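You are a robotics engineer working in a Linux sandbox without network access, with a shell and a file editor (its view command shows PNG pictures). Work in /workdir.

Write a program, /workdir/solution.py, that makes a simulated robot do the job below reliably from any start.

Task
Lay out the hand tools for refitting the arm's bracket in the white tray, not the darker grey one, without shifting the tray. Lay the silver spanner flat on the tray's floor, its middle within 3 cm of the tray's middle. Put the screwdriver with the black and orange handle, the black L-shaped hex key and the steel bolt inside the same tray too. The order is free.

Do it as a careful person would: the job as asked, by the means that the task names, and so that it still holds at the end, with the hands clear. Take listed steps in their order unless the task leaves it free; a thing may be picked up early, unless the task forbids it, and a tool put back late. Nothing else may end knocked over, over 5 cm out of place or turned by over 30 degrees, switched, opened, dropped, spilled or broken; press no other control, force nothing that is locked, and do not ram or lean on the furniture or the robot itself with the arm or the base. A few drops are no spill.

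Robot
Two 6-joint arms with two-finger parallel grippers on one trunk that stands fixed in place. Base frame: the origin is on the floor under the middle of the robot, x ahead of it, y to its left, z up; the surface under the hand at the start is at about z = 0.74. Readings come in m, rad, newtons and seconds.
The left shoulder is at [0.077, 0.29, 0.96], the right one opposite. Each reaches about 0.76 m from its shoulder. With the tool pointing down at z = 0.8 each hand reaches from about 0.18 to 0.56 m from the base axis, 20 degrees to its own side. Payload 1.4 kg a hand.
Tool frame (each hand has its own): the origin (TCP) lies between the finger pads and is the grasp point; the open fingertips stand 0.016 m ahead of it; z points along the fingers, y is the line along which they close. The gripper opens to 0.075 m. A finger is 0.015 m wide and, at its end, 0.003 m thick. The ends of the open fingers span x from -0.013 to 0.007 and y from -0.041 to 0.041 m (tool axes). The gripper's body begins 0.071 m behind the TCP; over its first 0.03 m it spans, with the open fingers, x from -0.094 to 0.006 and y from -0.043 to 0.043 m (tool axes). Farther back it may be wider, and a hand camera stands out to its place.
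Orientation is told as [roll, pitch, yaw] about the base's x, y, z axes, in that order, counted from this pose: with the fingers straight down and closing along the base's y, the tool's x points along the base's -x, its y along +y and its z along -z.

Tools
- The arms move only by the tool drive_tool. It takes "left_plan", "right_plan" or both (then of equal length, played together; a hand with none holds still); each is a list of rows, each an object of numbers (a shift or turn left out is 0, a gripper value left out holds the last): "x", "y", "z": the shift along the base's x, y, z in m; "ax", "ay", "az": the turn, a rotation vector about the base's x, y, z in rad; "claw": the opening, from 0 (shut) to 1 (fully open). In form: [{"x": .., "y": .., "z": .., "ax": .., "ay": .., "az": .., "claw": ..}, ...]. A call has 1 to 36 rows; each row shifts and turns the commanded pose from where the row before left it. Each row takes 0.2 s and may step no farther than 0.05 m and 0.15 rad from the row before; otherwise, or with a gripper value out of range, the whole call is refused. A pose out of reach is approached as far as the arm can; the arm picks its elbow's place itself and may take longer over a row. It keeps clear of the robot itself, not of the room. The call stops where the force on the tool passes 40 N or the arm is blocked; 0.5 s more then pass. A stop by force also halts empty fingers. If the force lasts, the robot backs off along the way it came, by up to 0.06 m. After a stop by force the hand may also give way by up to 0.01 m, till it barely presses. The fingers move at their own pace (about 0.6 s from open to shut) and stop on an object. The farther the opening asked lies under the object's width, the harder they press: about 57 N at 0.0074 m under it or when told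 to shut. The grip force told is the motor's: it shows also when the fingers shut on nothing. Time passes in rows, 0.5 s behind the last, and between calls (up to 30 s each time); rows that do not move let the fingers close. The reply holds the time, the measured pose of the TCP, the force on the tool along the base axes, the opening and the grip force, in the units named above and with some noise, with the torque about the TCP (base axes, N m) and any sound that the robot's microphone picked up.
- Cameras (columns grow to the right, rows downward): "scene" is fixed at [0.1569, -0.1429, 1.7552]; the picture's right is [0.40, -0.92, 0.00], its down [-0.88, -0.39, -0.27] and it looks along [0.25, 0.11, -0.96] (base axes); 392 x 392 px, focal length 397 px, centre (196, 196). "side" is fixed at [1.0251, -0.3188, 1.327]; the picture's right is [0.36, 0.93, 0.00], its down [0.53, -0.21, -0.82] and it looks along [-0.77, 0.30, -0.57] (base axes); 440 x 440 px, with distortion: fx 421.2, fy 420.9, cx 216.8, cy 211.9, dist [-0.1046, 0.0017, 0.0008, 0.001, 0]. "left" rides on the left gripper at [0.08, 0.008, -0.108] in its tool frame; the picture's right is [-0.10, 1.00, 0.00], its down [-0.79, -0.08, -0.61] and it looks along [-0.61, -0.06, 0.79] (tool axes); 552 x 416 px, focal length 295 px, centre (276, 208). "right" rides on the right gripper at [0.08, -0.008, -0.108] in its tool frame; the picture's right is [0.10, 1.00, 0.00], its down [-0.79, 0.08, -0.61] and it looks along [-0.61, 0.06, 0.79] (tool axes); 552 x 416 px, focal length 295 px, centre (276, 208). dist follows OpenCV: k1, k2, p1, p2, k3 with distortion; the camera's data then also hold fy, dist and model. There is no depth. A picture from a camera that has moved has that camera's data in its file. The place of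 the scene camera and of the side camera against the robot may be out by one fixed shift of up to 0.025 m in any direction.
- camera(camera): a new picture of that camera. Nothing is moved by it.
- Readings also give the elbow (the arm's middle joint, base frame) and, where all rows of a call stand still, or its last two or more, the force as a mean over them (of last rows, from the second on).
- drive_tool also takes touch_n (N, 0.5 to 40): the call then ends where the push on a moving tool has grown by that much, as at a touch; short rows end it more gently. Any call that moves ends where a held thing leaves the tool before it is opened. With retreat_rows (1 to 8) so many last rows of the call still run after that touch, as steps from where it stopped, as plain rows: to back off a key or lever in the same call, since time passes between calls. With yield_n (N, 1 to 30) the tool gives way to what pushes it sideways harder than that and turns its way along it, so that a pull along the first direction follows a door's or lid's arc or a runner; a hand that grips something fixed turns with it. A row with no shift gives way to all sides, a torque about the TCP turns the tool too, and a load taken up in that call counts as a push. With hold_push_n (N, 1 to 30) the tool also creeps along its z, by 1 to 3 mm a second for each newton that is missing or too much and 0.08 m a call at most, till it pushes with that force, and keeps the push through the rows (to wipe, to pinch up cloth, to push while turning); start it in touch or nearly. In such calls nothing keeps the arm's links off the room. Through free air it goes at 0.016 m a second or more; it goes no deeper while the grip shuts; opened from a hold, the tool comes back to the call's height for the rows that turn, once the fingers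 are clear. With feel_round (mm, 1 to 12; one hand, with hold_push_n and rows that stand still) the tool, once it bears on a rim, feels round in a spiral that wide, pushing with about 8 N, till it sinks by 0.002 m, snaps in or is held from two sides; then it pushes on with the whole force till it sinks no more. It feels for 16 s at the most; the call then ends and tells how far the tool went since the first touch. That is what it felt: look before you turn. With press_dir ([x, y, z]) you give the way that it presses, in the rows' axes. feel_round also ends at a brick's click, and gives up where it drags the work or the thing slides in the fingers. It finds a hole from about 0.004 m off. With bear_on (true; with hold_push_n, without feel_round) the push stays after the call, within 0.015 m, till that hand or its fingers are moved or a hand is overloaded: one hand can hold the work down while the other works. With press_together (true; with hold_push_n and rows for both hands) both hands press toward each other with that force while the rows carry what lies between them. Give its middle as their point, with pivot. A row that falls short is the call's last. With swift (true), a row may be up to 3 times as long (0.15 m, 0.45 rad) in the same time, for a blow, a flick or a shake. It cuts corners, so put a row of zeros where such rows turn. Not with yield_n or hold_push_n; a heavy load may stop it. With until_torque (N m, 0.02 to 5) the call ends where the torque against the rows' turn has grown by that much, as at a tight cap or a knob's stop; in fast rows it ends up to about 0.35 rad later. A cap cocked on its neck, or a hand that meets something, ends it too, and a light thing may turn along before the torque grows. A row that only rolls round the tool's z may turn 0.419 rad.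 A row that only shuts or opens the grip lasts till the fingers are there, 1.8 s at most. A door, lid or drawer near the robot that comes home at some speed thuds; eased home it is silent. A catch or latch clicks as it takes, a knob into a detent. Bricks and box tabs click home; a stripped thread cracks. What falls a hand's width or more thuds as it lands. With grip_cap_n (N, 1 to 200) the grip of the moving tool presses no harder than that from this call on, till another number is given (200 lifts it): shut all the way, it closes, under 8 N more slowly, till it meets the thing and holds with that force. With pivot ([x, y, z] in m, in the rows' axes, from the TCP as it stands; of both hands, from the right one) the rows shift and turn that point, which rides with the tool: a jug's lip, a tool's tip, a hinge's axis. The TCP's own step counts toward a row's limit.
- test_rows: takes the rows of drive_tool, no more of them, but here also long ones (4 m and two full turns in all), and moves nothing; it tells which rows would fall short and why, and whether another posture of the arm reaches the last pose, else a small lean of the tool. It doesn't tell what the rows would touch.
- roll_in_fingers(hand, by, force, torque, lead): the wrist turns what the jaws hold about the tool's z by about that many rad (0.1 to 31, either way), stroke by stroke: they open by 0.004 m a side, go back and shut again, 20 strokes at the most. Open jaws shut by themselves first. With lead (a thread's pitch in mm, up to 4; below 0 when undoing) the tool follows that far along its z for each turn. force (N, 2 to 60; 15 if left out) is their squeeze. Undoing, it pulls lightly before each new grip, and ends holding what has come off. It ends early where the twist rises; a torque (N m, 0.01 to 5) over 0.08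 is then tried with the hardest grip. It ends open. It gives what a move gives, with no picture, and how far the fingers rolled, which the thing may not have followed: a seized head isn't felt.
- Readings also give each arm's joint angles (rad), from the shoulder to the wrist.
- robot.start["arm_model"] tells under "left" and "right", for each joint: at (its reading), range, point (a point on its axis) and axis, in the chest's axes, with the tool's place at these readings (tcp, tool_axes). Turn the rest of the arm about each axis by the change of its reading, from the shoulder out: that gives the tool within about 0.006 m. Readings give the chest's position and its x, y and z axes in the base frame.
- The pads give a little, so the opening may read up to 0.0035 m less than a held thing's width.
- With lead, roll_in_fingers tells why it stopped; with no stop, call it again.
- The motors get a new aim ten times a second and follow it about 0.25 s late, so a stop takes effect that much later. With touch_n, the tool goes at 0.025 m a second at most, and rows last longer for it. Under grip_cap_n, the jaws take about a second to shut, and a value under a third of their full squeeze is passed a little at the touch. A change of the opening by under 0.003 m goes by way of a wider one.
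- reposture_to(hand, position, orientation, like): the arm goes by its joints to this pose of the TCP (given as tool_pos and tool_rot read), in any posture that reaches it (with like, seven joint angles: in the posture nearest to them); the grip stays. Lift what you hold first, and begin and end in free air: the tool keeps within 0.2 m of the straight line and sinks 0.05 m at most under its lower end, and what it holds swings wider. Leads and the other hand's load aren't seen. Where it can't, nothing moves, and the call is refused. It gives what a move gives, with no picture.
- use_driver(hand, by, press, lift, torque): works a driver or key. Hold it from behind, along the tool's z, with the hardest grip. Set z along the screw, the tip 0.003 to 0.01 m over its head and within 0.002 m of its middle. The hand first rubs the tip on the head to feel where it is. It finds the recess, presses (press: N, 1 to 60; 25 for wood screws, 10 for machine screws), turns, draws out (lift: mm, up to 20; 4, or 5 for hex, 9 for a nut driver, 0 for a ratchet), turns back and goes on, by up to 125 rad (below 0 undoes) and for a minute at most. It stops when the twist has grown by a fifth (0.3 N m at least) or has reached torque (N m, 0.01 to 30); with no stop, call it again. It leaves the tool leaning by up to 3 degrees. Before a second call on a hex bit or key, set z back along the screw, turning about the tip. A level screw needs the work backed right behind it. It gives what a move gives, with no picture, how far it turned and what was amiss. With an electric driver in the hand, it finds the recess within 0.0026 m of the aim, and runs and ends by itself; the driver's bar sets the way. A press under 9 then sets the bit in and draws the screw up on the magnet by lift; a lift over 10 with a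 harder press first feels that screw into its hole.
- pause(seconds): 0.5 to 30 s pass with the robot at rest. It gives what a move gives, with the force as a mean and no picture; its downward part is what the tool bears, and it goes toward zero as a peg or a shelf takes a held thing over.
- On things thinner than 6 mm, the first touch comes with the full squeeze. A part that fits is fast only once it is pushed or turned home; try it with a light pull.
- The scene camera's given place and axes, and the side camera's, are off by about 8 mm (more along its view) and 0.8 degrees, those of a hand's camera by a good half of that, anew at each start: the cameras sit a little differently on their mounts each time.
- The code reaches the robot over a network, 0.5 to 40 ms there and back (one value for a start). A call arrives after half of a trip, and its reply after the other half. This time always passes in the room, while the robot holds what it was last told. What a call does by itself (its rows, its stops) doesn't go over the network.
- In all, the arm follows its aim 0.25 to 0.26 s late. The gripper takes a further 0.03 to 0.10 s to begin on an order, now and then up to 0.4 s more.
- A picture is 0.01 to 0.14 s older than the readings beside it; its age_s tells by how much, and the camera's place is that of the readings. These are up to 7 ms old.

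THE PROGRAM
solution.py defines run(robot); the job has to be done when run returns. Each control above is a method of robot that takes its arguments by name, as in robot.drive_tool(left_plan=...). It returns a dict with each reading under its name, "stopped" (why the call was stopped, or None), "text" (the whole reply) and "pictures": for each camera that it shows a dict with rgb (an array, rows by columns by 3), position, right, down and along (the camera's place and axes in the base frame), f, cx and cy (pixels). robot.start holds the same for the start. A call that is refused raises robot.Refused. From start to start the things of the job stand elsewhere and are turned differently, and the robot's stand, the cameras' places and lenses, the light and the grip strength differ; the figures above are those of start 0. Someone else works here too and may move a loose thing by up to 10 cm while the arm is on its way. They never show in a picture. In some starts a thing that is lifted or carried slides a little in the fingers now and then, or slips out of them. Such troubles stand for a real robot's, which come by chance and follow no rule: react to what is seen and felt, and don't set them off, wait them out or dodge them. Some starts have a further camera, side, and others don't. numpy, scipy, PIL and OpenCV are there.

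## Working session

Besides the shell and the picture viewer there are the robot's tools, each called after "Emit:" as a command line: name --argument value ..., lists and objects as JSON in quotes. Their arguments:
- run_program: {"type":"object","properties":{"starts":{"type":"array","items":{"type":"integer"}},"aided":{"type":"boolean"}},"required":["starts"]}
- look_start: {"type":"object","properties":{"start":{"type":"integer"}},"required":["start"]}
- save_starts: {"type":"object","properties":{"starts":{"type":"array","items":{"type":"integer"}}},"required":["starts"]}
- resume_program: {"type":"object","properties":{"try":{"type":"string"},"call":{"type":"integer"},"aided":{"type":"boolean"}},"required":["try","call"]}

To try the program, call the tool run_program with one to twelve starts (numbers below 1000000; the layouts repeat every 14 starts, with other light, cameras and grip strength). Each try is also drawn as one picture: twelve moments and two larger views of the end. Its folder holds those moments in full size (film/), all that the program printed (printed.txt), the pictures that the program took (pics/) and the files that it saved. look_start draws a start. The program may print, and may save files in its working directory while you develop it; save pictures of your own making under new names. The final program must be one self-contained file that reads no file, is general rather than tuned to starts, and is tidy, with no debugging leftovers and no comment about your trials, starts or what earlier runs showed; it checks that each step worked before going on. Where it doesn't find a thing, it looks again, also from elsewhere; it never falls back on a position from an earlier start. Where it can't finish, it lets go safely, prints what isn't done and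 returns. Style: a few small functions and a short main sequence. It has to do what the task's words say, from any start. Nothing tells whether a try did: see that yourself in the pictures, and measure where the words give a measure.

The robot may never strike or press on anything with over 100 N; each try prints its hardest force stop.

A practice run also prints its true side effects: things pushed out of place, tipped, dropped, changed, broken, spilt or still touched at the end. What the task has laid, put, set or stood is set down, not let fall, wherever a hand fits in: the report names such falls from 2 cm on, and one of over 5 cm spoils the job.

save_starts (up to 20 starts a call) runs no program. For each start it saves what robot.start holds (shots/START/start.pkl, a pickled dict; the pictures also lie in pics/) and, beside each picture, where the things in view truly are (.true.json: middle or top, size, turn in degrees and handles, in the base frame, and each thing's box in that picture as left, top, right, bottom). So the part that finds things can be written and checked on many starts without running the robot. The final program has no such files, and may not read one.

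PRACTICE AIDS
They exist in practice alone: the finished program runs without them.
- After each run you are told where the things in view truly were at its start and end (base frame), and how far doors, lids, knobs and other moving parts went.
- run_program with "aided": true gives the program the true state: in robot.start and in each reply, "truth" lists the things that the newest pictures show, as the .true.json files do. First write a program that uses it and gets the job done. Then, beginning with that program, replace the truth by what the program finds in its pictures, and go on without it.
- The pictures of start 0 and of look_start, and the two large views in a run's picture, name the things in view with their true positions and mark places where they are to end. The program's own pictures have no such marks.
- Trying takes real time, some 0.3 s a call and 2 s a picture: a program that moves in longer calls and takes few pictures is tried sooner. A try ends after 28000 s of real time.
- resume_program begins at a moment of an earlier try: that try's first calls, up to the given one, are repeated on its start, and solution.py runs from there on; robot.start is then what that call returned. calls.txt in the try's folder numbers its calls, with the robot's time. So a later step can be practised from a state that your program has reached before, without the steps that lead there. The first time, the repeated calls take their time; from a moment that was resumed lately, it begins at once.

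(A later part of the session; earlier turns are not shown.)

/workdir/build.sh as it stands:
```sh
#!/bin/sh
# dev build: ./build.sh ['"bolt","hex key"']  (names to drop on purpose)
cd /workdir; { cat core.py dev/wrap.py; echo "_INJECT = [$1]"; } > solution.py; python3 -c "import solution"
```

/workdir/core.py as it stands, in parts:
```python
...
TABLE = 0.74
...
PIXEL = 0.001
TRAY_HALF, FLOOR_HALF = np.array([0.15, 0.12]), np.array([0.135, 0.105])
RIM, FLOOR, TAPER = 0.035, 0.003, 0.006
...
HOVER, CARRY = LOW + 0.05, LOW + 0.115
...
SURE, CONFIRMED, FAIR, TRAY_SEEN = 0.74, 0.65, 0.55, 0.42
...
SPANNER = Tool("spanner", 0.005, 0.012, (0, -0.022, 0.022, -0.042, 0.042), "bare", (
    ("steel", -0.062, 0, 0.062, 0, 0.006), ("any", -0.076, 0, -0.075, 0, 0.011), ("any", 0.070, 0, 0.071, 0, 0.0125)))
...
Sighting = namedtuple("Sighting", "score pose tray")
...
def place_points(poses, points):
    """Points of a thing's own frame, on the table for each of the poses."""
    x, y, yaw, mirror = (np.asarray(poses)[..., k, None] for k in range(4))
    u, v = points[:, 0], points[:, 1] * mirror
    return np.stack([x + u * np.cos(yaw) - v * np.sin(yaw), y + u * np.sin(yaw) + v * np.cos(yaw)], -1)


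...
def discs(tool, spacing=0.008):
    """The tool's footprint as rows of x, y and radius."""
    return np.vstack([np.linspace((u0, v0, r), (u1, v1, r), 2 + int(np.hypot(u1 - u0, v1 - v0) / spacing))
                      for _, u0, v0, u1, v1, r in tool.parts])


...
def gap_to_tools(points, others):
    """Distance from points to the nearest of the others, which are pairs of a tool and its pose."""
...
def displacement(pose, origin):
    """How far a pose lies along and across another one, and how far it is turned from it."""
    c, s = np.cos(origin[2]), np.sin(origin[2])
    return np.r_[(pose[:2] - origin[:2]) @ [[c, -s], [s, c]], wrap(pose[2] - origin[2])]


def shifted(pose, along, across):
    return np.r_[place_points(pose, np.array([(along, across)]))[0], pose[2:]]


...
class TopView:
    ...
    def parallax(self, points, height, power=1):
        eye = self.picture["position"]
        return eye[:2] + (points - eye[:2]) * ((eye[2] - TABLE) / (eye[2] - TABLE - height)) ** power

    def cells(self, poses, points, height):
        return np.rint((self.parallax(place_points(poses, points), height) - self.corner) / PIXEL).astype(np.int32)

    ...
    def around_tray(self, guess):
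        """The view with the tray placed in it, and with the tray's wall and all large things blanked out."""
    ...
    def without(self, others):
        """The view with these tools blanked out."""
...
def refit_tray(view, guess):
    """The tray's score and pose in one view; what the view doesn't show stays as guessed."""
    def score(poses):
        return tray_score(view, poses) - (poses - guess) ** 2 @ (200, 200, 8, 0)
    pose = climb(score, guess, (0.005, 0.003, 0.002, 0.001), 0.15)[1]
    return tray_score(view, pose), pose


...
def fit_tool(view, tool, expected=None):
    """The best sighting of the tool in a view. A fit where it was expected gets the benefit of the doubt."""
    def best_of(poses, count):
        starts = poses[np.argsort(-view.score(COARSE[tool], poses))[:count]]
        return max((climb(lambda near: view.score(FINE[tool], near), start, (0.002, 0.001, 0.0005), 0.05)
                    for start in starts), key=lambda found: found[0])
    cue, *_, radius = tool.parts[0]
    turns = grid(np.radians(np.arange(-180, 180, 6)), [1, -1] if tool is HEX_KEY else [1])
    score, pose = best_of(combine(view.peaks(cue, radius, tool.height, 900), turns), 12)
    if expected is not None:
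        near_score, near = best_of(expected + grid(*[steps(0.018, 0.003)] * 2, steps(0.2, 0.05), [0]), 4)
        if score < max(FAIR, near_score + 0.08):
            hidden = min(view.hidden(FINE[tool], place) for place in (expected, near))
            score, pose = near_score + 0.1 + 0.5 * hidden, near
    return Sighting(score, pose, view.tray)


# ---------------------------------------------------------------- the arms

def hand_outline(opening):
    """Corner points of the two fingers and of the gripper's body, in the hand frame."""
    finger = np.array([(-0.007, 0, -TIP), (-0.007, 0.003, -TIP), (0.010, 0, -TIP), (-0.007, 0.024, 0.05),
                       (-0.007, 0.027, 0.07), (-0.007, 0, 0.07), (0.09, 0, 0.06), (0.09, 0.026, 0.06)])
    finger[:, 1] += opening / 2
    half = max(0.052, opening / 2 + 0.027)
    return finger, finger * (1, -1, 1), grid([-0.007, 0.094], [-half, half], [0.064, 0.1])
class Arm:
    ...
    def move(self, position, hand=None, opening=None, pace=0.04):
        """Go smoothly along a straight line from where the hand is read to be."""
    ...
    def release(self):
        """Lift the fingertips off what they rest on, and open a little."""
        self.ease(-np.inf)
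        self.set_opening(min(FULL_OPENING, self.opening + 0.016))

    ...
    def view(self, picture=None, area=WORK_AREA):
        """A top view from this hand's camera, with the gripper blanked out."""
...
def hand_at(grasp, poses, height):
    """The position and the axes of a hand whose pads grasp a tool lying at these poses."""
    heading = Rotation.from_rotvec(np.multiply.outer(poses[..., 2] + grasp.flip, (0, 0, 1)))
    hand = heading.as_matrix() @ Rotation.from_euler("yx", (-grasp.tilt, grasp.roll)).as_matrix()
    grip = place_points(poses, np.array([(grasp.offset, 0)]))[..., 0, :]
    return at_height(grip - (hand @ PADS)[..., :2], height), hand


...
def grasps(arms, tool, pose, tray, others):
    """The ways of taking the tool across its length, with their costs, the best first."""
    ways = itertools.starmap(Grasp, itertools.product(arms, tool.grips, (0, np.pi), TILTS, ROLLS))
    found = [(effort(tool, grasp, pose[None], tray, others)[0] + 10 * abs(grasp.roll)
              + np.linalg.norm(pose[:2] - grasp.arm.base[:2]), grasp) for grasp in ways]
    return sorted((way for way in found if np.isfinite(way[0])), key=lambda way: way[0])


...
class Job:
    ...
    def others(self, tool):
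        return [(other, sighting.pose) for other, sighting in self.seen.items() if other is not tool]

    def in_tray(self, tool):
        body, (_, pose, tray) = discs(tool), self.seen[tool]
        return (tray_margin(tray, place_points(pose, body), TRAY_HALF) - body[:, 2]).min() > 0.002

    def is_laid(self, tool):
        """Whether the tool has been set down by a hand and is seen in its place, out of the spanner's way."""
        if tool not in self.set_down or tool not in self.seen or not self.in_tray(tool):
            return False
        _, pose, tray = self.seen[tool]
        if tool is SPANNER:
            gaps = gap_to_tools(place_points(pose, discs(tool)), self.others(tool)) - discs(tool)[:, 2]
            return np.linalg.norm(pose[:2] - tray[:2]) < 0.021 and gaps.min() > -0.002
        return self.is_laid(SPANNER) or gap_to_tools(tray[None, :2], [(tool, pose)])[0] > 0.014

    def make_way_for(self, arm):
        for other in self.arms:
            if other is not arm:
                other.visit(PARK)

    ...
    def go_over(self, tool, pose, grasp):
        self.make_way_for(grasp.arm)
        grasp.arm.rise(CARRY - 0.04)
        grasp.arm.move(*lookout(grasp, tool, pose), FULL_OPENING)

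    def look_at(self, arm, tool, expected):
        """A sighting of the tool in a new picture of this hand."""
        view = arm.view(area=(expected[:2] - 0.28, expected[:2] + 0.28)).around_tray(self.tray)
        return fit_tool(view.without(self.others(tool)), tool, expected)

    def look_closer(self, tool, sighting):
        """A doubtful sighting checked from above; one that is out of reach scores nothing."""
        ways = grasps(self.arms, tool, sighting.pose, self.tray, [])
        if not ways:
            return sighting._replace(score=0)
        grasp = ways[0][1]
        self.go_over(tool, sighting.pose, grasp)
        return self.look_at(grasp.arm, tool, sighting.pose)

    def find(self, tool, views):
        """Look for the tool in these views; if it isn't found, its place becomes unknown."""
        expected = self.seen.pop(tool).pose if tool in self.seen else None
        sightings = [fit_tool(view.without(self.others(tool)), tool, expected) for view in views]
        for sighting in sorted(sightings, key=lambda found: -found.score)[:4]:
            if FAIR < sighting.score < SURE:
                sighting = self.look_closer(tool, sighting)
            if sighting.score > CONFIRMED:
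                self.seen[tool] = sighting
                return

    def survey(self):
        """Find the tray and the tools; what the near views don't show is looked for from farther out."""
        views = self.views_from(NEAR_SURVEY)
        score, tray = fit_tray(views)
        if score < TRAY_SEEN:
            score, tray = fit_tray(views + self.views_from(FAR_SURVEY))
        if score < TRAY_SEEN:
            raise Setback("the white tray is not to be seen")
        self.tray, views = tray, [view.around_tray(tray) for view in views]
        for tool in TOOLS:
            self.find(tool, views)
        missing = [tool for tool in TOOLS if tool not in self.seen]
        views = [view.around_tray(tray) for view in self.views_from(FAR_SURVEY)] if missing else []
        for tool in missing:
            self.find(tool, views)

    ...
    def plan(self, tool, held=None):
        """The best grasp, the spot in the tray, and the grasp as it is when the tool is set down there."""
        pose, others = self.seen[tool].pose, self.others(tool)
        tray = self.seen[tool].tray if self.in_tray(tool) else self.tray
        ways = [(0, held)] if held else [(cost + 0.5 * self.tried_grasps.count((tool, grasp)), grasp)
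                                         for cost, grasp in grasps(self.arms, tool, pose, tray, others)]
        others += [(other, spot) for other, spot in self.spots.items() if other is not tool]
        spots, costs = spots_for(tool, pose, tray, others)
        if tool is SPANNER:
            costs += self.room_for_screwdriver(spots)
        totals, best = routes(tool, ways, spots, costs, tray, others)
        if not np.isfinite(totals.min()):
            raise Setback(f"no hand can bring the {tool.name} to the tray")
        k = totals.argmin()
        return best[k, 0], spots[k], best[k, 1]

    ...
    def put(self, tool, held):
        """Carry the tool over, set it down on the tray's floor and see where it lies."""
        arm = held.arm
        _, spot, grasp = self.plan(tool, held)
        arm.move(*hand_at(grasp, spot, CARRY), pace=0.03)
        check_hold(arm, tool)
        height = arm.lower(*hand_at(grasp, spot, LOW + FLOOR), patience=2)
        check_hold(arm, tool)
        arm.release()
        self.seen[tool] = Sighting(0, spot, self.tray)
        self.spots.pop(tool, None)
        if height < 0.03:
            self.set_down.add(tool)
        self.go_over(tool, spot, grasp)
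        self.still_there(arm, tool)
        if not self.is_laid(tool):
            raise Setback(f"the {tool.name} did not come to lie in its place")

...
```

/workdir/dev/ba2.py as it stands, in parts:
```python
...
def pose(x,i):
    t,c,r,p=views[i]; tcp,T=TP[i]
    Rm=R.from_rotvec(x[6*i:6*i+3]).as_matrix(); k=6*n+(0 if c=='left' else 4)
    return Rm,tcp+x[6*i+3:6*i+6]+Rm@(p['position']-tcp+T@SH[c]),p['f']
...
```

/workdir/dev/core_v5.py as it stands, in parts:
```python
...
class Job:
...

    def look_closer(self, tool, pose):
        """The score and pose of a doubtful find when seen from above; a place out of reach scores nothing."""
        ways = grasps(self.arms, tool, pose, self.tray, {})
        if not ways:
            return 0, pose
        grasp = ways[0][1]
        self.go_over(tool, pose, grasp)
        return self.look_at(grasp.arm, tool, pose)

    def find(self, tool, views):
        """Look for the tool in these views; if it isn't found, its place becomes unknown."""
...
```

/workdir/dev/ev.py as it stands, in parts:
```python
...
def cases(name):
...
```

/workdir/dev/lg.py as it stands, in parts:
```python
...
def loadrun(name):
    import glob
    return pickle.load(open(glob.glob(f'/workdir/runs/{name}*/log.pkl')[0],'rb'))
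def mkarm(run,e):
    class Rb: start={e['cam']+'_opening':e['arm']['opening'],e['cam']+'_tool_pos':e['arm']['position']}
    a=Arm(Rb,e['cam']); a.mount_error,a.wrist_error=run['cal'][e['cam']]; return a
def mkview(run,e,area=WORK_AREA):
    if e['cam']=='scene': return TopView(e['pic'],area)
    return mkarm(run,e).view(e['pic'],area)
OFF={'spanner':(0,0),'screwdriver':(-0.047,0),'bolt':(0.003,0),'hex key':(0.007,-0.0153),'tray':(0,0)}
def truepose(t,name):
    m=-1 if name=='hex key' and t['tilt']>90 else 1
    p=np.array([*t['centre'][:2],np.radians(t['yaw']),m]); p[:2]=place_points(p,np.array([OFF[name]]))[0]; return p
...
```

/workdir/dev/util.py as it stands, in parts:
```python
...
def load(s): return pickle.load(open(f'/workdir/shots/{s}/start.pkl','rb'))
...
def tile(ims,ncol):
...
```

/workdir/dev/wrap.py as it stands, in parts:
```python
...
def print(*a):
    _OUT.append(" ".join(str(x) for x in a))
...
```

```bash
cd /workdir/dev && cat > q1.py <<'EOF'
from lg import *
from ev import cases
R=pickle.load(open('ev.pkl','rb'))
q=[r for r in R if r['tool']=='spanner' and r['intray'] and r['true']>.6 and not r['low']]
q.sort(key=lambda r:-r['rel']); cache={}
for r in q[:14]+q[-4:]:
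    if r['run'] not in cache: cache={r['run']:cases(r['run'])}
    run,cs=cache[r['run']]; T=dict(cs)[r['i']]; e=run['log'][r['i']]; P={n:truepose(T[n],n) for n in OFF}
    v=mkview(run,e,(P['spanner'][:2]-.28,P['spanner'][:2]+.28)); s,t=refit_tray(v,P['tray']*(1,1,1,0)+(0,0,0,1))
    d=(shifted(P['spanner'],r['along'],r['lat'])-P['spanner'])[:2]
    print(r['run'],r['i'],e['cam'],'close' if r['close'] else 'far  ','eye',(v.picture['position']-np.r_[P['tray'][:2],TABLE]).round(2),'tray %.2f'%s,((t-P['tray'])[:3]*(1000,1000,57)).round(),'spanner %.2f'%r['true'],(d*1000).round(),'rel %.0f'%(1000*r['rel']))
for n in('screwdriver','bolt'):
    print(n,[(r['run'][4:].replace('start',''),r['i'],round(r['true'],2)) for r in R if r['tool']==n and r['intray'] and not r['close'] and r['vis']>.9 and r['true']<.6])
EOF
OMP_NUM_THREADS=1 python3 q1.py
```

```text
014_start12 60 right close eye [-0.05 -0.18  0.14] tray 0.23 [ 8.  5. -0.] spanner 0.78 [ -0. -14.] rel 21
014_start12 12 right close eye [-0.09 -0.16  0.16] tray 0.34 [ 0. 10. -2.] spanner 0.84 [  4. -10.] rel 20
014_start12 50 right close eye [-0.07 -0.17  0.14] tray 0.22 [6. 2. 0.] spanner 0.81 [ -1. -16.] rel 20
014_start12 40 right close eye [-0.08 -0.17  0.13] tray 0.23 [6. 2. 0.] spanner 0.77 [ -2. -16.] rel 20
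014_start5 27 left far   eye [-0.27  0.42  0.36] tray 0.33 [-5. -9. -1.] spanner 0.69 [ 1. 11.] rel 20
015_start9 40 left far   eye [-0.32  0.42  0.36] tray 0.35 [-8. -8. -1.] spanner 0.68 [ 1. 11.] rel 19
015_start9 53 left far   eye [-0.32  0.42  0.36] tray 0.27 [-8. -9. -1.] spanner 0.71 [0. 6.] rel 17
014_start12 34 right far   eye [-0.22 -0.34  0.31] tray 0.36 [ 0.  5. -1.] spanner 0.67 [ 1. -7.] rel 15
014_start12 54 right far   eye [-0.22 -0.34  0.31] tray 0.37 [ 1.  4. -1.] spanner 0.72 [ 0. -8.] rel 15
014_start12 24 right far   eye [-0.22 -0.34  0.32] tray 0.38 [ 0.  5. -1.] spanner 0.63 [ 1. -6.] rel 14
014_start12 28 left far   eye [-0.22  0.33  0.33] tray 0.33 [ -2. -13.   0.] spanner 0.64 [1. 1.] rel 13
014_start0 30 right close eye [-0.02 -0.18  0.17] tray 0.36 [ 0.  6. -2.] spanner 0.79 [ 4. -6.] rel 12
015_start9 68 left far   eye [-0.32  0.41  0.36] tray 0.26 [-7. -7. -1.] spanner 0.68 [1. 8.] rel 11
014_start12 58 left far   eye [-0.22  0.33  0.33] tray 0.33 [ -2. -13.   0.] spanner 0.71 [ 0. -2.] rel 10
014_start5 25 left far   eye [-0.16  0.21  0.33] tray 0.54 [-1. -1.  0.] spanner 0.66 [-1.  1.] rel 2
014_start6 20 right far   eye [-0.37 -0.1   0.36] tray 0.55 [ 1. -7.  0.] spanner 0.63 [ 2. -6.] rel 2
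014_start5 21 right far   eye [-0.16 -0.1   0.33] tray 0.73 [ 2. -4. -1.] spanner 0.91 [ 3. -3.] rel 2
015_start9 47 right far   eye [-0.2  -0.11  0.33] tray 0.64 [-2.  2. -0.] spanner 0.70 [-2.  2.] rel 0
screwdriver [('10', 24, np.float32(0.48)), ('12', 23, np.float32(0.58)), ('12', 25, np.float32(0.23)), ('12', 29, np.float32(0.52)), ('12', 35, np.float32(0.26)), ('12', 39, np.float32(0.55)), ('12', 45, np.float32(0.2)), ('12', 49, np.float32(0.53)), ('12', 55, np.float32(0.28)), ('12', 63, np.float32(0.59)), ('12', 65, np.float32(0.28))]
bolt [('0', 42, np.float32(0.59)), ('0', 47, np.float32(0.58)), ('10', 21, np.float32(0.52)), ('10', 23, np.float32(0.45)), ('10', 24, np.float32(0.29)), ('10', 25, np.float32(0.4)), ('10', 26, np.float32(0.54)), ('12', 23, np.float32(0.25)), ('12', 25, np.float32(0.21)), ('12', 26, np.float32(0.44)), ('12', 27, np.float32(0.49)), ('12', 28, np.float32(0.45)), ('12', 33, np.float32(0.24)), ('12', 35, np.float32(0.24)), ('12', 36, np.float32(0.44)), ('12', 37, np.float32(0.58)), ('12', 38, np.float32(0.47)), ('12', 45, np.float32(0.24)), ('12', 53, np.float32(0.33)), ('12', 55, np.float32(0.25)), ('12', 58, np.float32(0.59)), ('12', 63, np.float32(0.32)), ('12', 65, np.float32(0.34)), ('12', 66, np.float32(0.56)), ('3', 33, np.float32(0.48)), ('3', 37, np.float32(0.5)), ('5', 26, np.float32(0.58)), ('8', 23, np.float32(0.52))]
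```

```bash
cd /workdir/dev && cat > cue3.py <<'EOF'
# tray-centred top views with a cue map: RUN:idx:cue ...
from lg import *
def truths(run,i):
    T={}
    for e in run['log'][:i+1]: T.update(e['truth'])
    return {m:truepose(T[m],m) for m in OFF if m in T}
ims=[]
for a in sys.argv[1:]:
    r,i,cue=a.split(':'); run=loadrun(r); i=int(i); e=run['log'][i]; P=truths(run,i); tr=P['tray']*(1,1,1,0)+(0,0,0,1)
    v=mkview(run,e); w=v.around_tray(tr)
    c=np.int32((v.parallax(tr[:2],.02)-v.corner)/PIXEL); sl=np.s_[max(0,c[0]-170):c[0]+170,c[1]-200:c[1]+200]
    rgb=v.rgb[...,::-1].copy(); m=np.dstack([np.uint8(127.5*(1+(v if cue in('pale','white') else w).cues[cue]))]*3)
    cs=np.array([(-1,-1),(-1,1),(1,1),(1,-1)])
    for h,half,col in((RIM,TRAY_HALF,(0,0,255)),(0,TRAY_HALF-TAPER,(0,200,0))):
        cv2.polylines(m,[v.cells(tr,cs*half,h)[:,::-1].copy()],True,col,1)
    for im in(rgb,m):
        im=np.ascontiguousarray(im[sl][::-1,::-1]); cv2.putText(im,a[4:],(3,15),0,.5,(255,0,0),2); ims.append(im)
cv2.imwrite('m1.png',tile(ims,4))
EOF
OMP_NUM_THREADS=1 python3 cue3.py 014_start12:12:pale 014_start12:34:pale 015_start9:40:pale 014_start12:25:steel 014_start10:24:steel 014_start10:25:steel
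```

```text
(no output)
```

View /workdir/dev/m1.png

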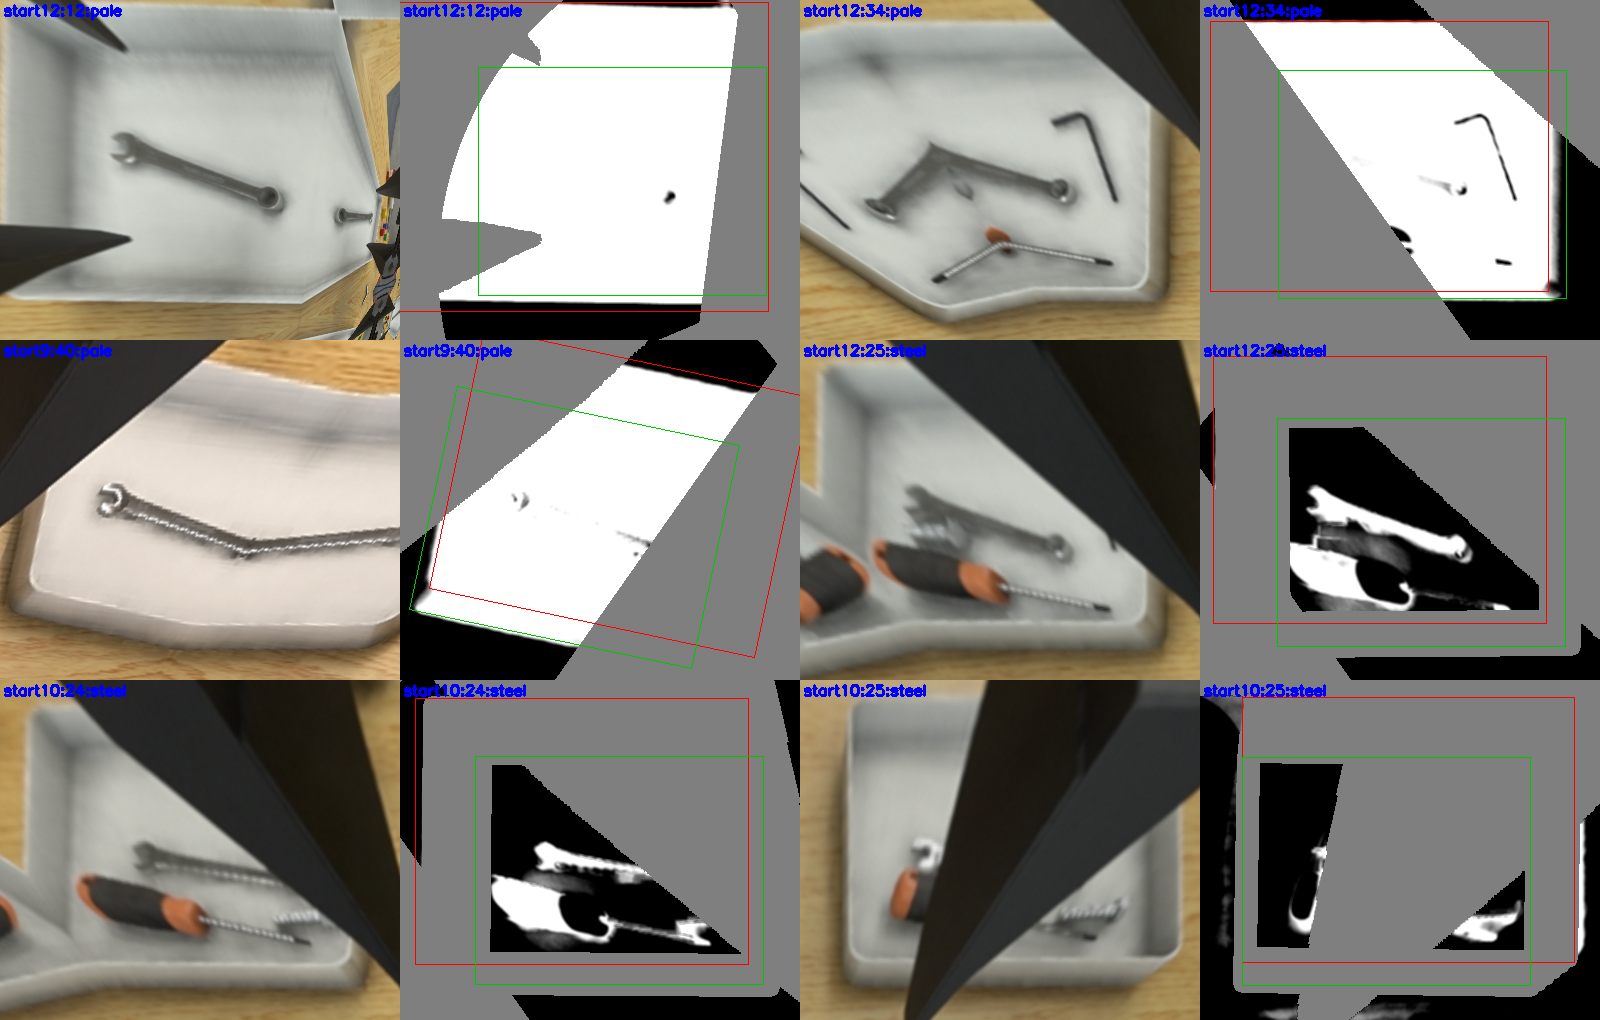

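```bash
cd /workdir && cat > /tmp/e.py <<'EOF'
s = open('/workdir/core.py').read()
def rep(a, b):
    global s
    assert s.count(a) == 1, (s.count(a), a)
    s = s.replace(a, b)
def between(a, b, new):
    global s
    i = s.index(a); j = s.index(b, i)
    s = s[:i] + new + s[j:]
between("        _, pose, tray = self.seen[tool]\n        if tool is SPANNER:", "    def make_way_for", '''        pose, middle = self.seen[tool].pose, self.tray[:2]
        if tool is SPANNER:
            gaps = gap_to_tools(place_points(pose, discs(tool)), self.others(tool)) - discs(tool)[:, 2]
            return np.linalg.norm(pose[:2] - middle) < 0.02 and gaps.min() > -0.002
        return self.is_laid(SPANNER) or gap_to_tools(middle[None], [(tool, pose)])[0] > 0.014

''')
between("    def find(self, tool, views):", "    def survey(self):", '''    def find(self, tool, views):
        """Look for the tool in these views and where it was last; if it isn't found, its place becomes unknown."""
        last = self.seen.pop(tool, None)
        sightings = [fit_tool(view.without(self.others(tool)), tool, last and last.pose) for view in views]
        sightings = sorted((found for found in sightings if found.score > FAIR), key=lambda found: -found.score)
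        for sighting in sightings[:3] + ([last._replace(score=FAIR)] if last else []):
            if sighting.score < SURE:
                sighting = self.look_closer(tool, sighting.pose)
            if sighting.score > CONFIRMED:
                self.seen[tool] = Sighting(sighting.score, consensus(sighting, sightings), self.tray)
                return

''')
between("    def look_closer(self, tool, sighting):", "    def find(", '''    def look_closer(self, tool, pose):
        """A doubtful place checked from above; one that is out of reach scores nothing."""
        ways = grasps(self.arms, tool, pose, self.tray, [])
        if not ways:
            return Sighting(0, pose, self.tray)
        grasp = ways[0][1]
        self.go_over(tool, pose, grasp)
        return self.look_at(grasp.arm, tool, pose)

''')
rep('''    return Sighting(score, pose, view.tray)

''', '''    return Sighting(score, pose, view.tray)


def consensus(best, sightings):
    """The pose of the best sighting, at the mean place of all that agree with it."""
    agreeing = [best] + [other for other in sightings
                         if (abs(displacement(other.pose, best.pose)) < (0.025, 0.02, 0.25)).all()]
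    place = np.average([found.pose[:2] for found in agreeing], 0, [found.score - 0.5 for found in agreeing])
    return np.r_[place, best.pose[2:]]

''')
rep('''        pose, others = self.seen[tool].pose, self.others(tool)
        tray = self.seen[tool].tray if self.in_tray(tool) else self.tray
''', '''        pose, tray, others = self.seen[tool].pose, self.tray, self.others(tool)
''')
rep('''        _, spot, grasp = self.plan(tool, held)
        arm.move(*hand_at(grasp, spot, CARRY), pace=0.03)
''', '''        _, spot, grasp = self.plan(tool, held)
        self.seen[tool] = Sighting(0, spot, self.tray)
        self.spots.pop(tool, None)
        arm.move(*hand_at(grasp, spot, CARRY), pace=0.03)
''')
rep('''        arm.release()
        self.seen[tool] = Sighting(0, spot, self.tray)
        self.spots.pop(tool, None)
''', '''        arm.release()
''')
open('/workdir/core.py', 'w').write(s)
EOF
python3 /tmp/e.py && ./build.sh
```

```text
(no output)
```

Emit:
run_program --starts '[2,9,12,0]' --aided true

```text
start 2: the program ran to its end; ended at 323 s after 276 calls; force stops 0; side effects: none; picture: runs/016_start2/film.png
truly, at the start (base frame, m): spanner middle [0.467, -0.272, 0.744], turned 0.0 degrees; white tray top [0.546, 0.026, 0.743], turned 82.0 degrees; cross screwdriver middle [0.401, 0.341, 0.755], turned -156.0 degrees; white tray middle [0.546, 0.026, 0.757], turned 82.0 degrees; hex key middle [0.323, -0.087, 0.742], turned -66.0 degrees; bolt middle [0.284, 0.225, 0.749], turned 71.0 degrees; red wooden block middle [0.58, 0.32, 0.76], turned -110.0 degrees
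truly, at the end (base frame, m): spanner middle [0.555, 0.025, 0.748], turned 71.0 degrees; white tray top [0.543, 0.025, 0.743], turned 82.0 degrees; cross screwdriver middle [0.488, 0.037, 0.759], turned -100.0 degrees; white tray middle [0.543, 0.025, 0.757], turned 82.0 degrees; hex key middle [0.587, -0.053, 0.746], turned -140.0 degrees; bolt middle [0.612, 0.12, 0.753], turned 119.0 degrees; red wooden block middle [0.58, 0.32, 0.76], turned -110.0 degrees; small cup middle [0.589, -0.438, 0.78], turned -110.0 degrees; yellow pole clamp middle [0.209, -0.5, 0.618], slid to -0.0 (shut -0.547, open 0.514); green wooden block middle [0.57, 0.5, 0.76], turned -59.0 degrees; blue wooden block middle [0.63, 0.4, 0.76], turned -93.0 degrees
truly, parts that move: yellow pole clamp slides from -547 (shut) to 514 (open) mm: -0 at the start, -0 to -0 on the way, -0 at the end; microphone mute button slides from 0 (shut) to 2 (open) mm: -0 at the start, -0 to -0 on the way, -0 at the end
['spanner did not come to lie in its place.', 'All done: the four tools lie in the white tray']

start 9: the program ran to its end; ended at 278 s after 248 calls; force stops 0; side effects: none; picture: runs/016_start9/film.png
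truly, at the start (base frame, m): spanner middle [0.425, -0.259, 0.744], turned 0.0 degrees; white tray top [0.51, -0.046, 0.743], turned -102.0 degrees; cross screwdriver middle [0.434, 0.281, 0.755], turned 138.0 degrees; white tray middle [0.51, -0.046, 0.757], turned -102.0 degrees; hex key middle [0.291, -0.075, 0.742], turned 167.0 degrees; bolt middle [0.357, 0.159, 0.749], turned -170.0 degrees; yellow pole clamp middle [0.209, -0.55, 0.618], slid to -0.0 (shut -0.547, open 0.514); red wooden block middle [0.58, 0.27, 0.76], turned -110.0 degrees; small cup middle [0.589, -0.488, 0.78], turned -110.0 degrees; blue wooden block middle [0.63, 0.35, 0.76], turned -93.0 degrees; yellow wooden block middle [0.68, 0.24, 0.76], turned -76.0 degrees
truly, at the end (base frame, m): spanner middle [0.509, -0.051, 0.748], turned 71.0 degrees; white tray top [0.509, -0.045, 0.743], turned -102.0 degrees; cross screwdriver middle [0.459, -0.032, 0.759], turned -99.0 degrees; white tray middle [0.509, -0.045, 0.757], turned -102.0 degrees; hex key middle [0.535, -0.128, 0.746], turned 89.0 degrees; bolt middle [0.558, -0.047, 0.753], turned -151.0 degrees; green wooden block middle [0.57, 0.45, 0.76], turned -59.0 degrees; red wooden block middle [0.58, 0.27, 0.76], turned -110.0 degrees; small cup middle [0.589, -0.488, 0.78], turned -110.0 degrees; blue wooden block middle [0.63, 0.35, 0.76], turned -93.0 degrees; yellow corn tub middle [0.58, 0.57, 0.768], turned -60.0 degrees
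truly, parts that move: yellow pole clamp slides from -547 (shut) to 514 (open) mm: -0 at the start, -0 to -0 on the way, -0 at the end; microphone mute button slides from 0 (shut) to 2 (open) mm: -0 at the start, -0 to -0 on the way, -0 at the end
['All done: the four tools lie in the white tray']

start 12: the program ran to its end; ended at 372 s after 301 calls; force stops 0; side effects: none; picture: runs/016_start12/film.png
truly, at the start (base frame, m): spanner middle [0.402, -0.256, 0.744], turned 0.0 degrees; white tray top [0.569, 0.005, 0.743], turned 90.0 degrees; cross screwdriver middle [0.434, 0.283, 0.755], turned -63.0 degrees; white tray middle [0.569, 0.005, 0.757], turned 90.0 degrees; hex key middle [0.357, -0.045, 0.742], turned -12.0 degrees; bolt middle [0.32, 0.196, 0.749], turned -25.0 degrees; red wooden block middle [0.58, 0.32, 0.76], turned -110.0 degrees; yellow wooden block middle [0.68, 0.29, 0.76], turned -76.0 degrees; blue wooden block middle [0.63, 0.4, 0.76], turned -93.0 degrees; green wooden block middle [0.57, 0.5, 0.76], turned -59.0 degrees
truly, at the end (base frame, m): spanner middle [0.561, 0.008, 0.748], turned 71.0 degrees; white tray top [0.568, 0.005, 0.743], turned 90.0 degrees; cross screwdriver middle [0.493, 0.011, 0.759], turned -100.0 degrees; white tray middle [0.568, 0.005, 0.757], turned 90.0 degrees; hex key middle [0.529, -0.055, 0.746], turned -81.0 degrees; bolt middle [0.551, 0.09, 0.753], turned 90.0 degrees; red wooden block middle [0.58, 0.32, 0.76], turned -110.0 degrees; small cup middle [0.589, -0.438, 0.78], turned -110.0 degrees; yellow pole clamp middle [0.21, -0.5, 0.618], slid to -0.0 (shut -0.547, open 0.514); green wooden block middle [0.57, 0.5, 0.76], turned -59.0 degrees; blue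 wooden block middle [0.63, 0.4, 0.76], turned -93.0 degrees
truly, parts that move: yellow pole clamp slides from -547 (shut) to 514 (open) mm: -0 at the start, -0 to -0 on the way, -0 at the end; microphone mute button slides from 0 (shut) to 2 (open) mm: -0 at the start, -0 to -0 on the way, -0 at the end
['hex key is not where it was expected.', 'All done: the four tools lie in the white tray']

start 0: the program ran to its end; ended at 289 s after 255 calls; force stops 0; side effects: none; picture: runs/016_start0/film.png
truly, at the start (base frame, m): spanner middle [0.459, -0.34, 0.744], turned 0.0 degrees; white tray top [0.495, 0.017, 0.743], turned 90.0 degrees; cross screwdriver middle [0.377, 0.291, 0.755], turned -22.0 degrees; white tray middle [0.495, 0.017, 0.757], turned 90.0 degrees; hex key middle [0.268, -0.066, 0.742], turned 162.0 degrees; bolt middle [0.303, 0.147, 0.749], turned 44.0 degrees; red wooden block middle [0.53, 0.27, 0.76], turned -110.0 degrees; yellow wooden block middle [0.63, 0.24, 0.76], turned -76.0 degrees; blue wooden block middle [0.58, 0.35, 0.76], turned -93.0 degrees; green wooden block middle [0.52, 0.45, 0.76], turned -59.0 degrees
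truly, at the end (base frame, m): spanner middle [0.492, 0.02, 0.748], turned 61.0 degrees; white tray top [0.494, 0.017, 0.743], turned 90.0 degrees; cross screwdriver middle [0.436, 0.034, 0.759], turned -101.0 degrees; white tray middle [0.494, 0.017, 0.757], turned 90.0 degrees; hex key middle [0.535, -0.039, 0.746], turned 90.0 degrees; bolt middle [0.495, 0.099, 0.753], turned -102.0 degrees; green wooden block middle [0.52, 0.45, 0.76], turned -59.0 degrees; red wooden block middle [0.53, 0.27, 0.76], turned -110.0 degrees; small cup middle [0.539, -0.488, 0.78], turned -110.0 degrees; blue wooden block middle [0.58, 0.35, 0.76], turned -93.0 degrees; yellow corn tub middle [0.53, 0.57, 0.768], turned -60.0 degrees; yellow wooden block middle [0.63, 0.24, 0.76], turned -76.0 degrees
truly, parts that move: microphone mute button slides from 0 (shut) to 2 (open) mm: -0 at the start, -0 to -0 on the way, -0 at the end; yellow pole clamp slides from -547 (shut) to 514 (open) mm: -0 at the start, -0 to -0 on the way, -0 at the end
['All done: the four tools lie in the white tray']
```

```bash
cd /workdir; python3 dev/sp.py 016; grep -v "^   #" runs/016_start2/trace.txt | grep -B14 -A8 "^Looking" | tr -s ' ' | cut -c1-150; echo; grep -v "^   #" runs/016_start12/trace.txt | grep -B14 -A12 "^Looking" | tr -s ' '| cut -c1-150; grep -B3 "^Looking" runs/016_start12/trace.txt | grep picture
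```

```text
016_start0   right t0   look,hover(al/lat)  +1/ +1  -9/ -0  left  -6 landed  -0 | final al/lat  +1  +4 =  4 seen   1  trayerr [-0. -4.]
016_start12  right t0   look,hover(al/lat)  -2/ -3 -19/ -3  left  -6 landed  +2 | final al/lat  -0  +9 =  9 seen   4  trayerr [-1. -1.]
016_start2   right t0   look,hover(al/lat)  +2/ -1  -3/ +0  left  +3 landed  +9 | final al/lat  +4 -11 = 12 seen  22  trayerr [ 2. -1.]
016_start9   right t0   look,hover(al/lat)  +2/ -1  +4/ +2  left  +1 landed  +4 | final al/lat  -6  -1 =  6 seen   4  trayerr [-2. -2.]
 TRUE spanner [0.544, 0.016, 0.806] yaw 70.0 tilt 13 [0.796, 0.816]
 TRUE spanner [0.542, 0.015, 0.791] yaw 70.0 tilt 12 [0.781, 0.802]
 TRUE spanner [0.545, 0.016, 0.783] yaw 70.0 tilt 13 [0.772, 0.793]
 TRUE spanner [0.545, 0.016, 0.771] yaw 70.0 tilt 13 [0.76, 0.781]
 TRUE spanner [0.543, 0.015, 0.759] yaw 70.0 tilt 13 [0.749, 0.77]
 TRUE spanner [0.544, 0.015, 0.753] yaw 70.0 tilt 13 [0.742, 0.763]
 TRUE spanner [0.546, 0.018, 0.752] yaw 70.0 tilt 13 [0.742, 0.761]
 TRUE spanner [0.549, 0.02, 0.751] yaw 70.0 tilt 13 [0.742, 0.759]
 TRUE spanner [0.551, 0.022, 0.75] yaw 70.0 tilt 14 [0.742, 0.758]
 TRUE spanner [0.554, 0.023, 0.75] yaw 70.0 tilt 14 [0.742, 0.759]
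landed 0.0089
 TRUE spanner [0.555, 0.025, 0.748] yaw 71.0 tilt 1 [0.742, 0.753]
 TRUE tray [0.543, 0.025, 0.757] yaw 82.0 tilt 0 [0.74, 0.775]
look spanner 0.87 [0.5607 0.0385 1.2217 1. ] tray [0.5417 0.022 1.464 ]
Looking again: the spanner did not come to lie in its place.
tray 0.68 [0.5436 0.0227 1.4442 1. ]
find spanner 0.67* 0.74* 0.91* 0.88* 0.63* 0.75* 0.77* 0.73* [0.5574 0.0215 1.1817 1. ]
find screwdriver 0.63 0.60* 0.60* 0.60* 0.78* 0.84* 0.84* 0.79* [ 0.4425 0.3571 -2.7027 1. ]
find hex key 0.83* 0.86* 0.83* 0.69 0.62 0.84* 0.79* 0.86* [ 0.5793 -0.0464 -2.4235 1. ]
find bolt 0.60 0.65* 0.58* 0.65* 0.83* 0.94* 0.69* 0.60 [0.61 0.111 2.2344 1. ]
plan screwdriver left 0 [180. 0. 0.] 0.0 [ 0.5003 0.0786 -1.7453 1. ]
look screwdriver 0.83 [ 0.4515 0.3661 -2.7127 1. ] tray [0.5446 0.0187 1.4442]
look screwdriver 0.79 [ 0.4495 0.3686 -2.7027 1. ] tray [0.5446 0.0307 1.4442]

 TRUE bolt [0.555, 0.089, 0.759] yaw 89.0 tilt 9 [0.749, 0.769]
 TRUE bolt [0.555, 0.089, 0.756] yaw 89.0 tilt 9 [0.746, 0.767]
 TRUE bolt [0.557, 0.088, 0.755] yaw 89.0 tilt 10 [0.744, 0.765]
landed -0.0024
 TRUE bolt [0.555, 0.089, 0.754] yaw 89.0 tilt 9 [0.744, 0.764]
 TRUE bolt [0.553, 0.089, 0.754] yaw 89.0 tilt 8 [0.744, 0.764]
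 TRUE bolt [0.551, 0.09, 0.754] yaw 89.0 tilt 8 [0.744, 0.764]
 TRUE bolt [0.552, 0.09, 0.753] yaw 90.0 tilt 0 [0.744, 0.761]
look bolt 0.92 [0.5517 0.0951 1.5608 1. ] tray [ 0.5702 0.0055 -1.5891]
plan hex key right 0 [ 0. 32. 0.] 0.0 [ 0.5978 -0.0866 0.3491 1. ]
look hex key 0.98 [ 0.3612 -0.0671 -0.2142 1. ] tray [ 0.5702 -0.0015 -1.5758]
 TRUE hex key [0.306, -0.107, 0.743] yaw -30.0 tilt 0 [0.74, 0.745]
 TRUE hex key [0.303, -0.11, 0.742] yaw -30.0 tilt 0 [0.74, 0.745]
look hex key 0.65 [ 0.3032 -0.1299 -0.5189 1. ] tray [ 0.5652 0.0025 -1.5758]
Looking again: the hex key is not where it was expected.
tray 0.71 [ 0.5678 0.0038 -1.5755 1. ]
find spanner 0.85* 0.93* 0.84* 0.95* 0.79* 0.64* 0.60* 0.60* [ 0.4001 -0.2589 -0.06 1. ]
find screwdriver 0.78* 0.66* 0.60* 0.60* 0.77* 0.86* 0.99* 0.77* [ 0.4119 0.3236 -1.1119 1. ]
find hex key 0.85* -0.25 0.55 0.92* 0.95* -0.25 0.60 0.52 [ 0.2995 -0.1243 -0.5336 1. ]
find bolt 0.64* 0.89* 0.67* 0.86* 0.92* 0.91* 0.91* 0.64* [0.5443 0.0953 1.6308 1. ]
plan hex key right 0 [0. 0. 0.] 12.0 [ 0.5175 -0.066 -1.3963 1. ]
look hex key 0.98 [ 0.3 -0.1308 -0.5336 1. ] tray [ 0.5688 -0.0012 -1.5755]
look hex key 0.98 [ 0.3005 -0.1313 -0.5236 1. ] tray [ 0.5698 0.0108 -1.5755]
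down -0.0005
 TRUE hex key [0.297, -0.112, 0.845] yaw -30.0 tilt 1 [0.842, 0.849]
 TRUE hex key [0.298, -0.112, 0.858] yaw -30.0 tilt 1 [0.854, 0.861]
held hex key right 0.0 [0. 0. 0.] 12.0 [ 0.5175 -0.066 -1.3963 1. ]
   #85 picture 12 right
```

```bash
cd /workdir && cat > /tmp/e.py <<'EOF'
s = open('/workdir/core.py').read()
def rep(a, b):
    global s
    assert s.count(a) == 1, (s.count(a), a)
    s = s.replace(a, b)
rep("score, pose = near_score + 0.1 + 0.5 * hidden, near", "score, pose = near_score + (0.1 + 0.5 * hidden) * (hidden < 0.8), near")
open('/workdir/core.py', 'w').write(s)
EOF
python3 /tmp/e.py && ./build.sh '"bolt","hex key","spanner","screwdriver"' && cat > dev/res.py <<'EOF'
# end state of runs from the TRUE lines: spanner offset/tilt, margins of the tools in the tray, tray shift
import sys,glob,re,numpy as np
num=r'-?\d+\.?\d*(?:e-?\d+)?'
for d in sorted(sum([glob.glob(f'/workdir/runs/{a}*/trace.txt') for a in sys.argv[1:]],[])):
    T={};F={};sb=0
    for l in open(d):
        if l.startswith('      TRUE'):
            n=re.match(r'\s+TRUE (.*?) \[',l).group(1); T[n]=np.array([float(x) for x in re.findall(num,l)]); F.setdefault(n,T[n])
        sb+=l.startswith('Looking')
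    t=T['tray']; print(d.split('/')[-2],'tray moved %.0f mm %.0f deg'%(1000*np.linalg.norm((t-F['tray'])[:2]),t[3]-F['tray'][3]),'spanner %.0f mm tilt %.0f'%(1000*np.linalg.norm((T['spanner']-t)[:2]),T['spanner'][4]),'tops',[T[n][6] for n in T if n!='tray'],'setbacks',sb)
EOF
```

```text
(no output)
```

Emit:
run_program --starts '[1,3,4,5]' --aided true

```text
start 1: the program ran to its end; ended at 1304 s after 878 calls; force stops 0; side effects: screwdriver was dropped, not set down; cross screwdriver was let fall 10 cm into its place; picture: runs/017_start1/film.png
truly, at the start (base frame, m): spanner middle [0.359, -0.29, 0.744], turned 0.0 degrees; white tray top [0.49, -0.072, 0.743], turned 81.0 degrees; cross screwdriver middle [0.45, 0.157, 0.755], turned 13.0 degrees; white tray middle [0.49, -0.072, 0.757], turned 81.0 degrees; hex key middle [0.212, -0.123, 0.742], turned 73.0 degrees; bolt middle [0.242, 0.013, 0.749], turned 104.0 degrees; red wooden block middle [0.53, 0.27, 0.76], turned -110.0 degrees; small cup middle [0.539, -0.488, 0.78], turned -110.0 degrees; foam windscreen middle [0.72, -0.167, 0.777], turned -26.0 degrees; yellow wooden block middle [0.63, 0.24, 0.76], turned -76.0 degrees
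truly, at the end (base frame, m): spanner middle [0.489, -0.065, 0.748], turned -88.0 degrees; white tray top [0.496, -0.073, 0.743], turned 80.0 degrees; cross screwdriver middle [0.465, 0.033, 0.774], turned -41.0 degrees; white tray middle [0.496, -0.073, 0.757], turned 80.0 degrees; hex key middle [0.444, -0.121, 0.746], turned 90.0 degrees; bolt middle [0.551, -0.057, 0.751], turned 46.0 degrees; green wooden block middle [0.52, 0.45, 0.76], turned -59.0 degrees; red wooden block middle [0.53, 0.27, 0.76], turned -110.0 degrees; small cup middle [0.539, -0.488, 0.78], turned -110.0 degrees; blue wooden block middle [0.58, 0.35, 0.76], turned -93.0 degrees; yellow corn tub middle [0.53, 0.57, 0.768], turned -60.0 degrees; yellow wooden block middle [0.63, 0.24, 0.76], turned -76.0 degrees
truly, parts that move: microphone mute button slides from 0 (shut) to 2 (open) mm: -0 at the start, -0 to -0 on the way, -0 at the end
['bolt is not in the fingers.', 'fingers met something over the bolt.', 'hex key is not where it was expected.', 'hex key is not in the fingers.', 'spanner is not in the fingers.', 'screwdriver is not in the fingers.', 'Not done: screwdriver.']

start 3: the program ran to its end; ended at 990 s after 675 calls; force stops 0; side effects: screwdriver was dropped, not set down; cross screwdriver was let fall 9 cm into its place; picture: runs/017_start3/film.png
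truly, at the start (base frame, m): spanner middle [0.535, -0.213, 0.744], turned 0.0 degrees; white tray top [0.535, -0.021, 0.743], turned -85.0 degrees; cross screwdriver middle [0.359, 0.309, 0.755], turned -177.0 degrees; white tray middle [0.535, -0.021, 0.757], turned -85.0 degrees; hex key middle [0.289, -0.135, 0.742], turned 160.0 degrees; bolt middle [0.41, 0.211, 0.749], turned 47.0 degrees; red wooden block middle [0.58, 0.32, 0.76], turned -110.0 degrees; small cup middle [0.589, -0.438, 0.78], turned -110.0 degrees; yellow pole clamp middle [0.21, -0.5, 0.618], slid to -0.0 (shut -0.547, open 0.514)
truly, at the end (base frame, m): spanner middle [0.536, -0.022, 0.748], turned 21.0 degrees; white tray top [0.534, -0.021, 0.743], turned -85.0 degrees; cross screwdriver middle [0.441, 0.058, 0.787], turned -118.0 degrees; white tray middle [0.534, -0.021, 0.757], turned -85.0 degrees; hex key middle [0.559, -0.05, 0.746], turned 5.0 degrees; bolt middle [0.595, 0.063, 0.751], turned 105.0 degrees; red wooden block middle [0.58, 0.32, 0.76], turned -110.0 degrees; small cup middle [0.589, -0.438, 0.78], turned -110.0 degrees; green wooden block middle [0.57, 0.5, 0.76], turned -59.0 degrees; yellow pole clamp middle [0.21, -0.5, 0.618], slid to -0.0 (shut -0.547, open 0.514); blue wooden block middle [0.63, 0.4, 0.76], turned -93.0 degrees
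truly, parts that move: yellow pole clamp slides from -547 (shut) to 514 (open) mm: -0 at the start, -0 to -0 on the way, -0 at the end; microphone mute button slides from 0 (shut) to 2 (open) mm: -0 at the start, -0 to -0 on the way, -0 at the end
['bolt is not in the fingers.', 'hex key is not in the fingers.', 'spanner is not in the fingers.', 'screwdriver is not in the fingers.', 'fingers met something over the screwdriver.', 'screwdriver is not where it was expected.', 'screwdriver is not where it was expected.', 'screwdriver is not where it was expected.', 'screwdriver is not where it was expected.', 'screwdriver is not where it was expected.', 'Not done: screwdriver.']

start 4: the program ran to its end; ended at 1161 s after 789 calls; force stops 0; side effects: screwdriver was dropped, not set down; hex key was dropped, not set down; cross screwdriver was let fall 10 cm into its place; hex key was let fall 9 cm into its place; picture: runs/017_start4/film.png
truly, at the start (base frame, m): spanner middle [0.614, -0.445, 0.744], turned 0.0 degrees; white tray top [0.592, -0.059, 0.743], turned -85.0 degrees; cross screwdriver middle [0.439, 0.166, 0.755], turned -21.0 degrees; white tray middle [0.592, -0.059, 0.757], turned -85.0 degrees; hex key middle [0.367, -0.222, 0.742], turned -52.0 degrees; bolt middle [0.329, -0.001, 0.749], turned 46.0 degrees; yellow pole clamp middle [0.259, -0.6, 0.618], slid to -0.0 (shut -0.547, open 0.514); clamp thumb screw middle [0.25, -0.63, 0.617], turned to 0.0 degrees (shut 0.0, open 180.0)
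truly, at the end (base frame, m): spanner middle [0.596, -0.064, 0.748], turned -20.0 degrees; white tray top [0.592, -0.061, 0.743], turned -85.0 degrees; cross screwdriver middle [0.529, 0.031, 0.771], turned -14.0 degrees; white tray middle [0.592, -0.061, 0.757], turned -85.0 degrees; hex key middle [0.602, -0.139, 0.746], turned -149.0 degrees; bolt middle [0.565, -0.107, 0.749], turned 159.0 degrees; green wooden block middle [0.62, 0.4, 0.76], turned -59.0 degrees; yellow pole clamp middle [0.259, -0.6, 0.618], slid to -0.0 (shut -0.547, open 0.514)
truly, parts that move: yellow pole clamp slides from -547 (shut) to 514 (open) mm: -0 at the start, -0 to -0 on the way, -0 at the end; clamp thumb screw turns from 0 (shut) to 180 (open) degrees: 0 at the start, 0 to 0 on the way, 0 at the end
['bolt is not in the fingers.', 'hex key is not where it was expected.', 'hex key is not in the fingers.', 'spanner is not in the fingers.', 'screwdriver is not in the fingers.', 'Not done: screwdriver.']

start 5: the program ran to its end; ended at 1037 s after 724 calls; force stops 0; side effects: spanner was dropped, not set down; spanner doesn't lie flat; spanner was let fall 7 cm into its place; picture: runs/017_start5/film.png
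truly, at the start (base frame, m): spanner middle [0.414, -0.432, 0.744], turned 0.0 degrees; white tray top [0.473, -0.056, 0.743], turned -103.0 degrees; cross screwdriver middle [0.273, 0.235, 0.755], turned 63.0 degrees; white tray middle [0.473, -0.056, 0.757], turned -103.0 degrees; hex key middle [0.351, -0.29, 0.742], turned -18.0 degrees; bolt middle [0.256, -0.068, 0.749], turned -141.0 degrees; red wooden block middle [0.53, 0.22, 0.76], turned -110.0 degrees; yellow wooden block middle [0.63, 0.19, 0.76], turned -76.0 degrees
truly, at the end (base frame, m): spanner middle [0.443, -0.226, 0.763], turned -27.0 degrees; white tray top [0.474, -0.056, 0.743], turned -103.0 degrees; cross screwdriver middle [0.405, -0.057, 0.752], turned 79.0 degrees; white tray middle [0.474, -0.056, 0.757], turned -103.0 degrees; hex key middle [0.429, -0.116, 0.746], turned 59.0 degrees; bolt middle [0.519, -0.15, 0.751], turned -113.0 degrees; green wooden block middle [0.52, 0.4, 0.76], turned -59.0 degrees; red wooden block middle [0.53, 0.22, 0.76], turned -110.0 degrees; yellow corn tub middle [0.53, 0.52, 0.768], turned -60.0 degrees; small cup middle [0.539, -0.538, 0.78], turned -110.0 degrees; blue wooden block middle [0.58, 0.3, 0.76], turned -93.0 degrees
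truly, parts that move: yellow pole clamp slides from -547 (shut) to 514 (open) mm: -0 at the start, -0 to -0 on the way, -0 at the end; microphone mute button slides from 0 (shut) to 2 (open) mm: -0 at the start, -0 to -0 on the way, -0 at the end
['bolt is not in the fingers.', 'hex key is not in the fingers.', 'spanner is not in the fingers.', 'screwdriver is not in the fingers.', 'Not done: spanner.']
```

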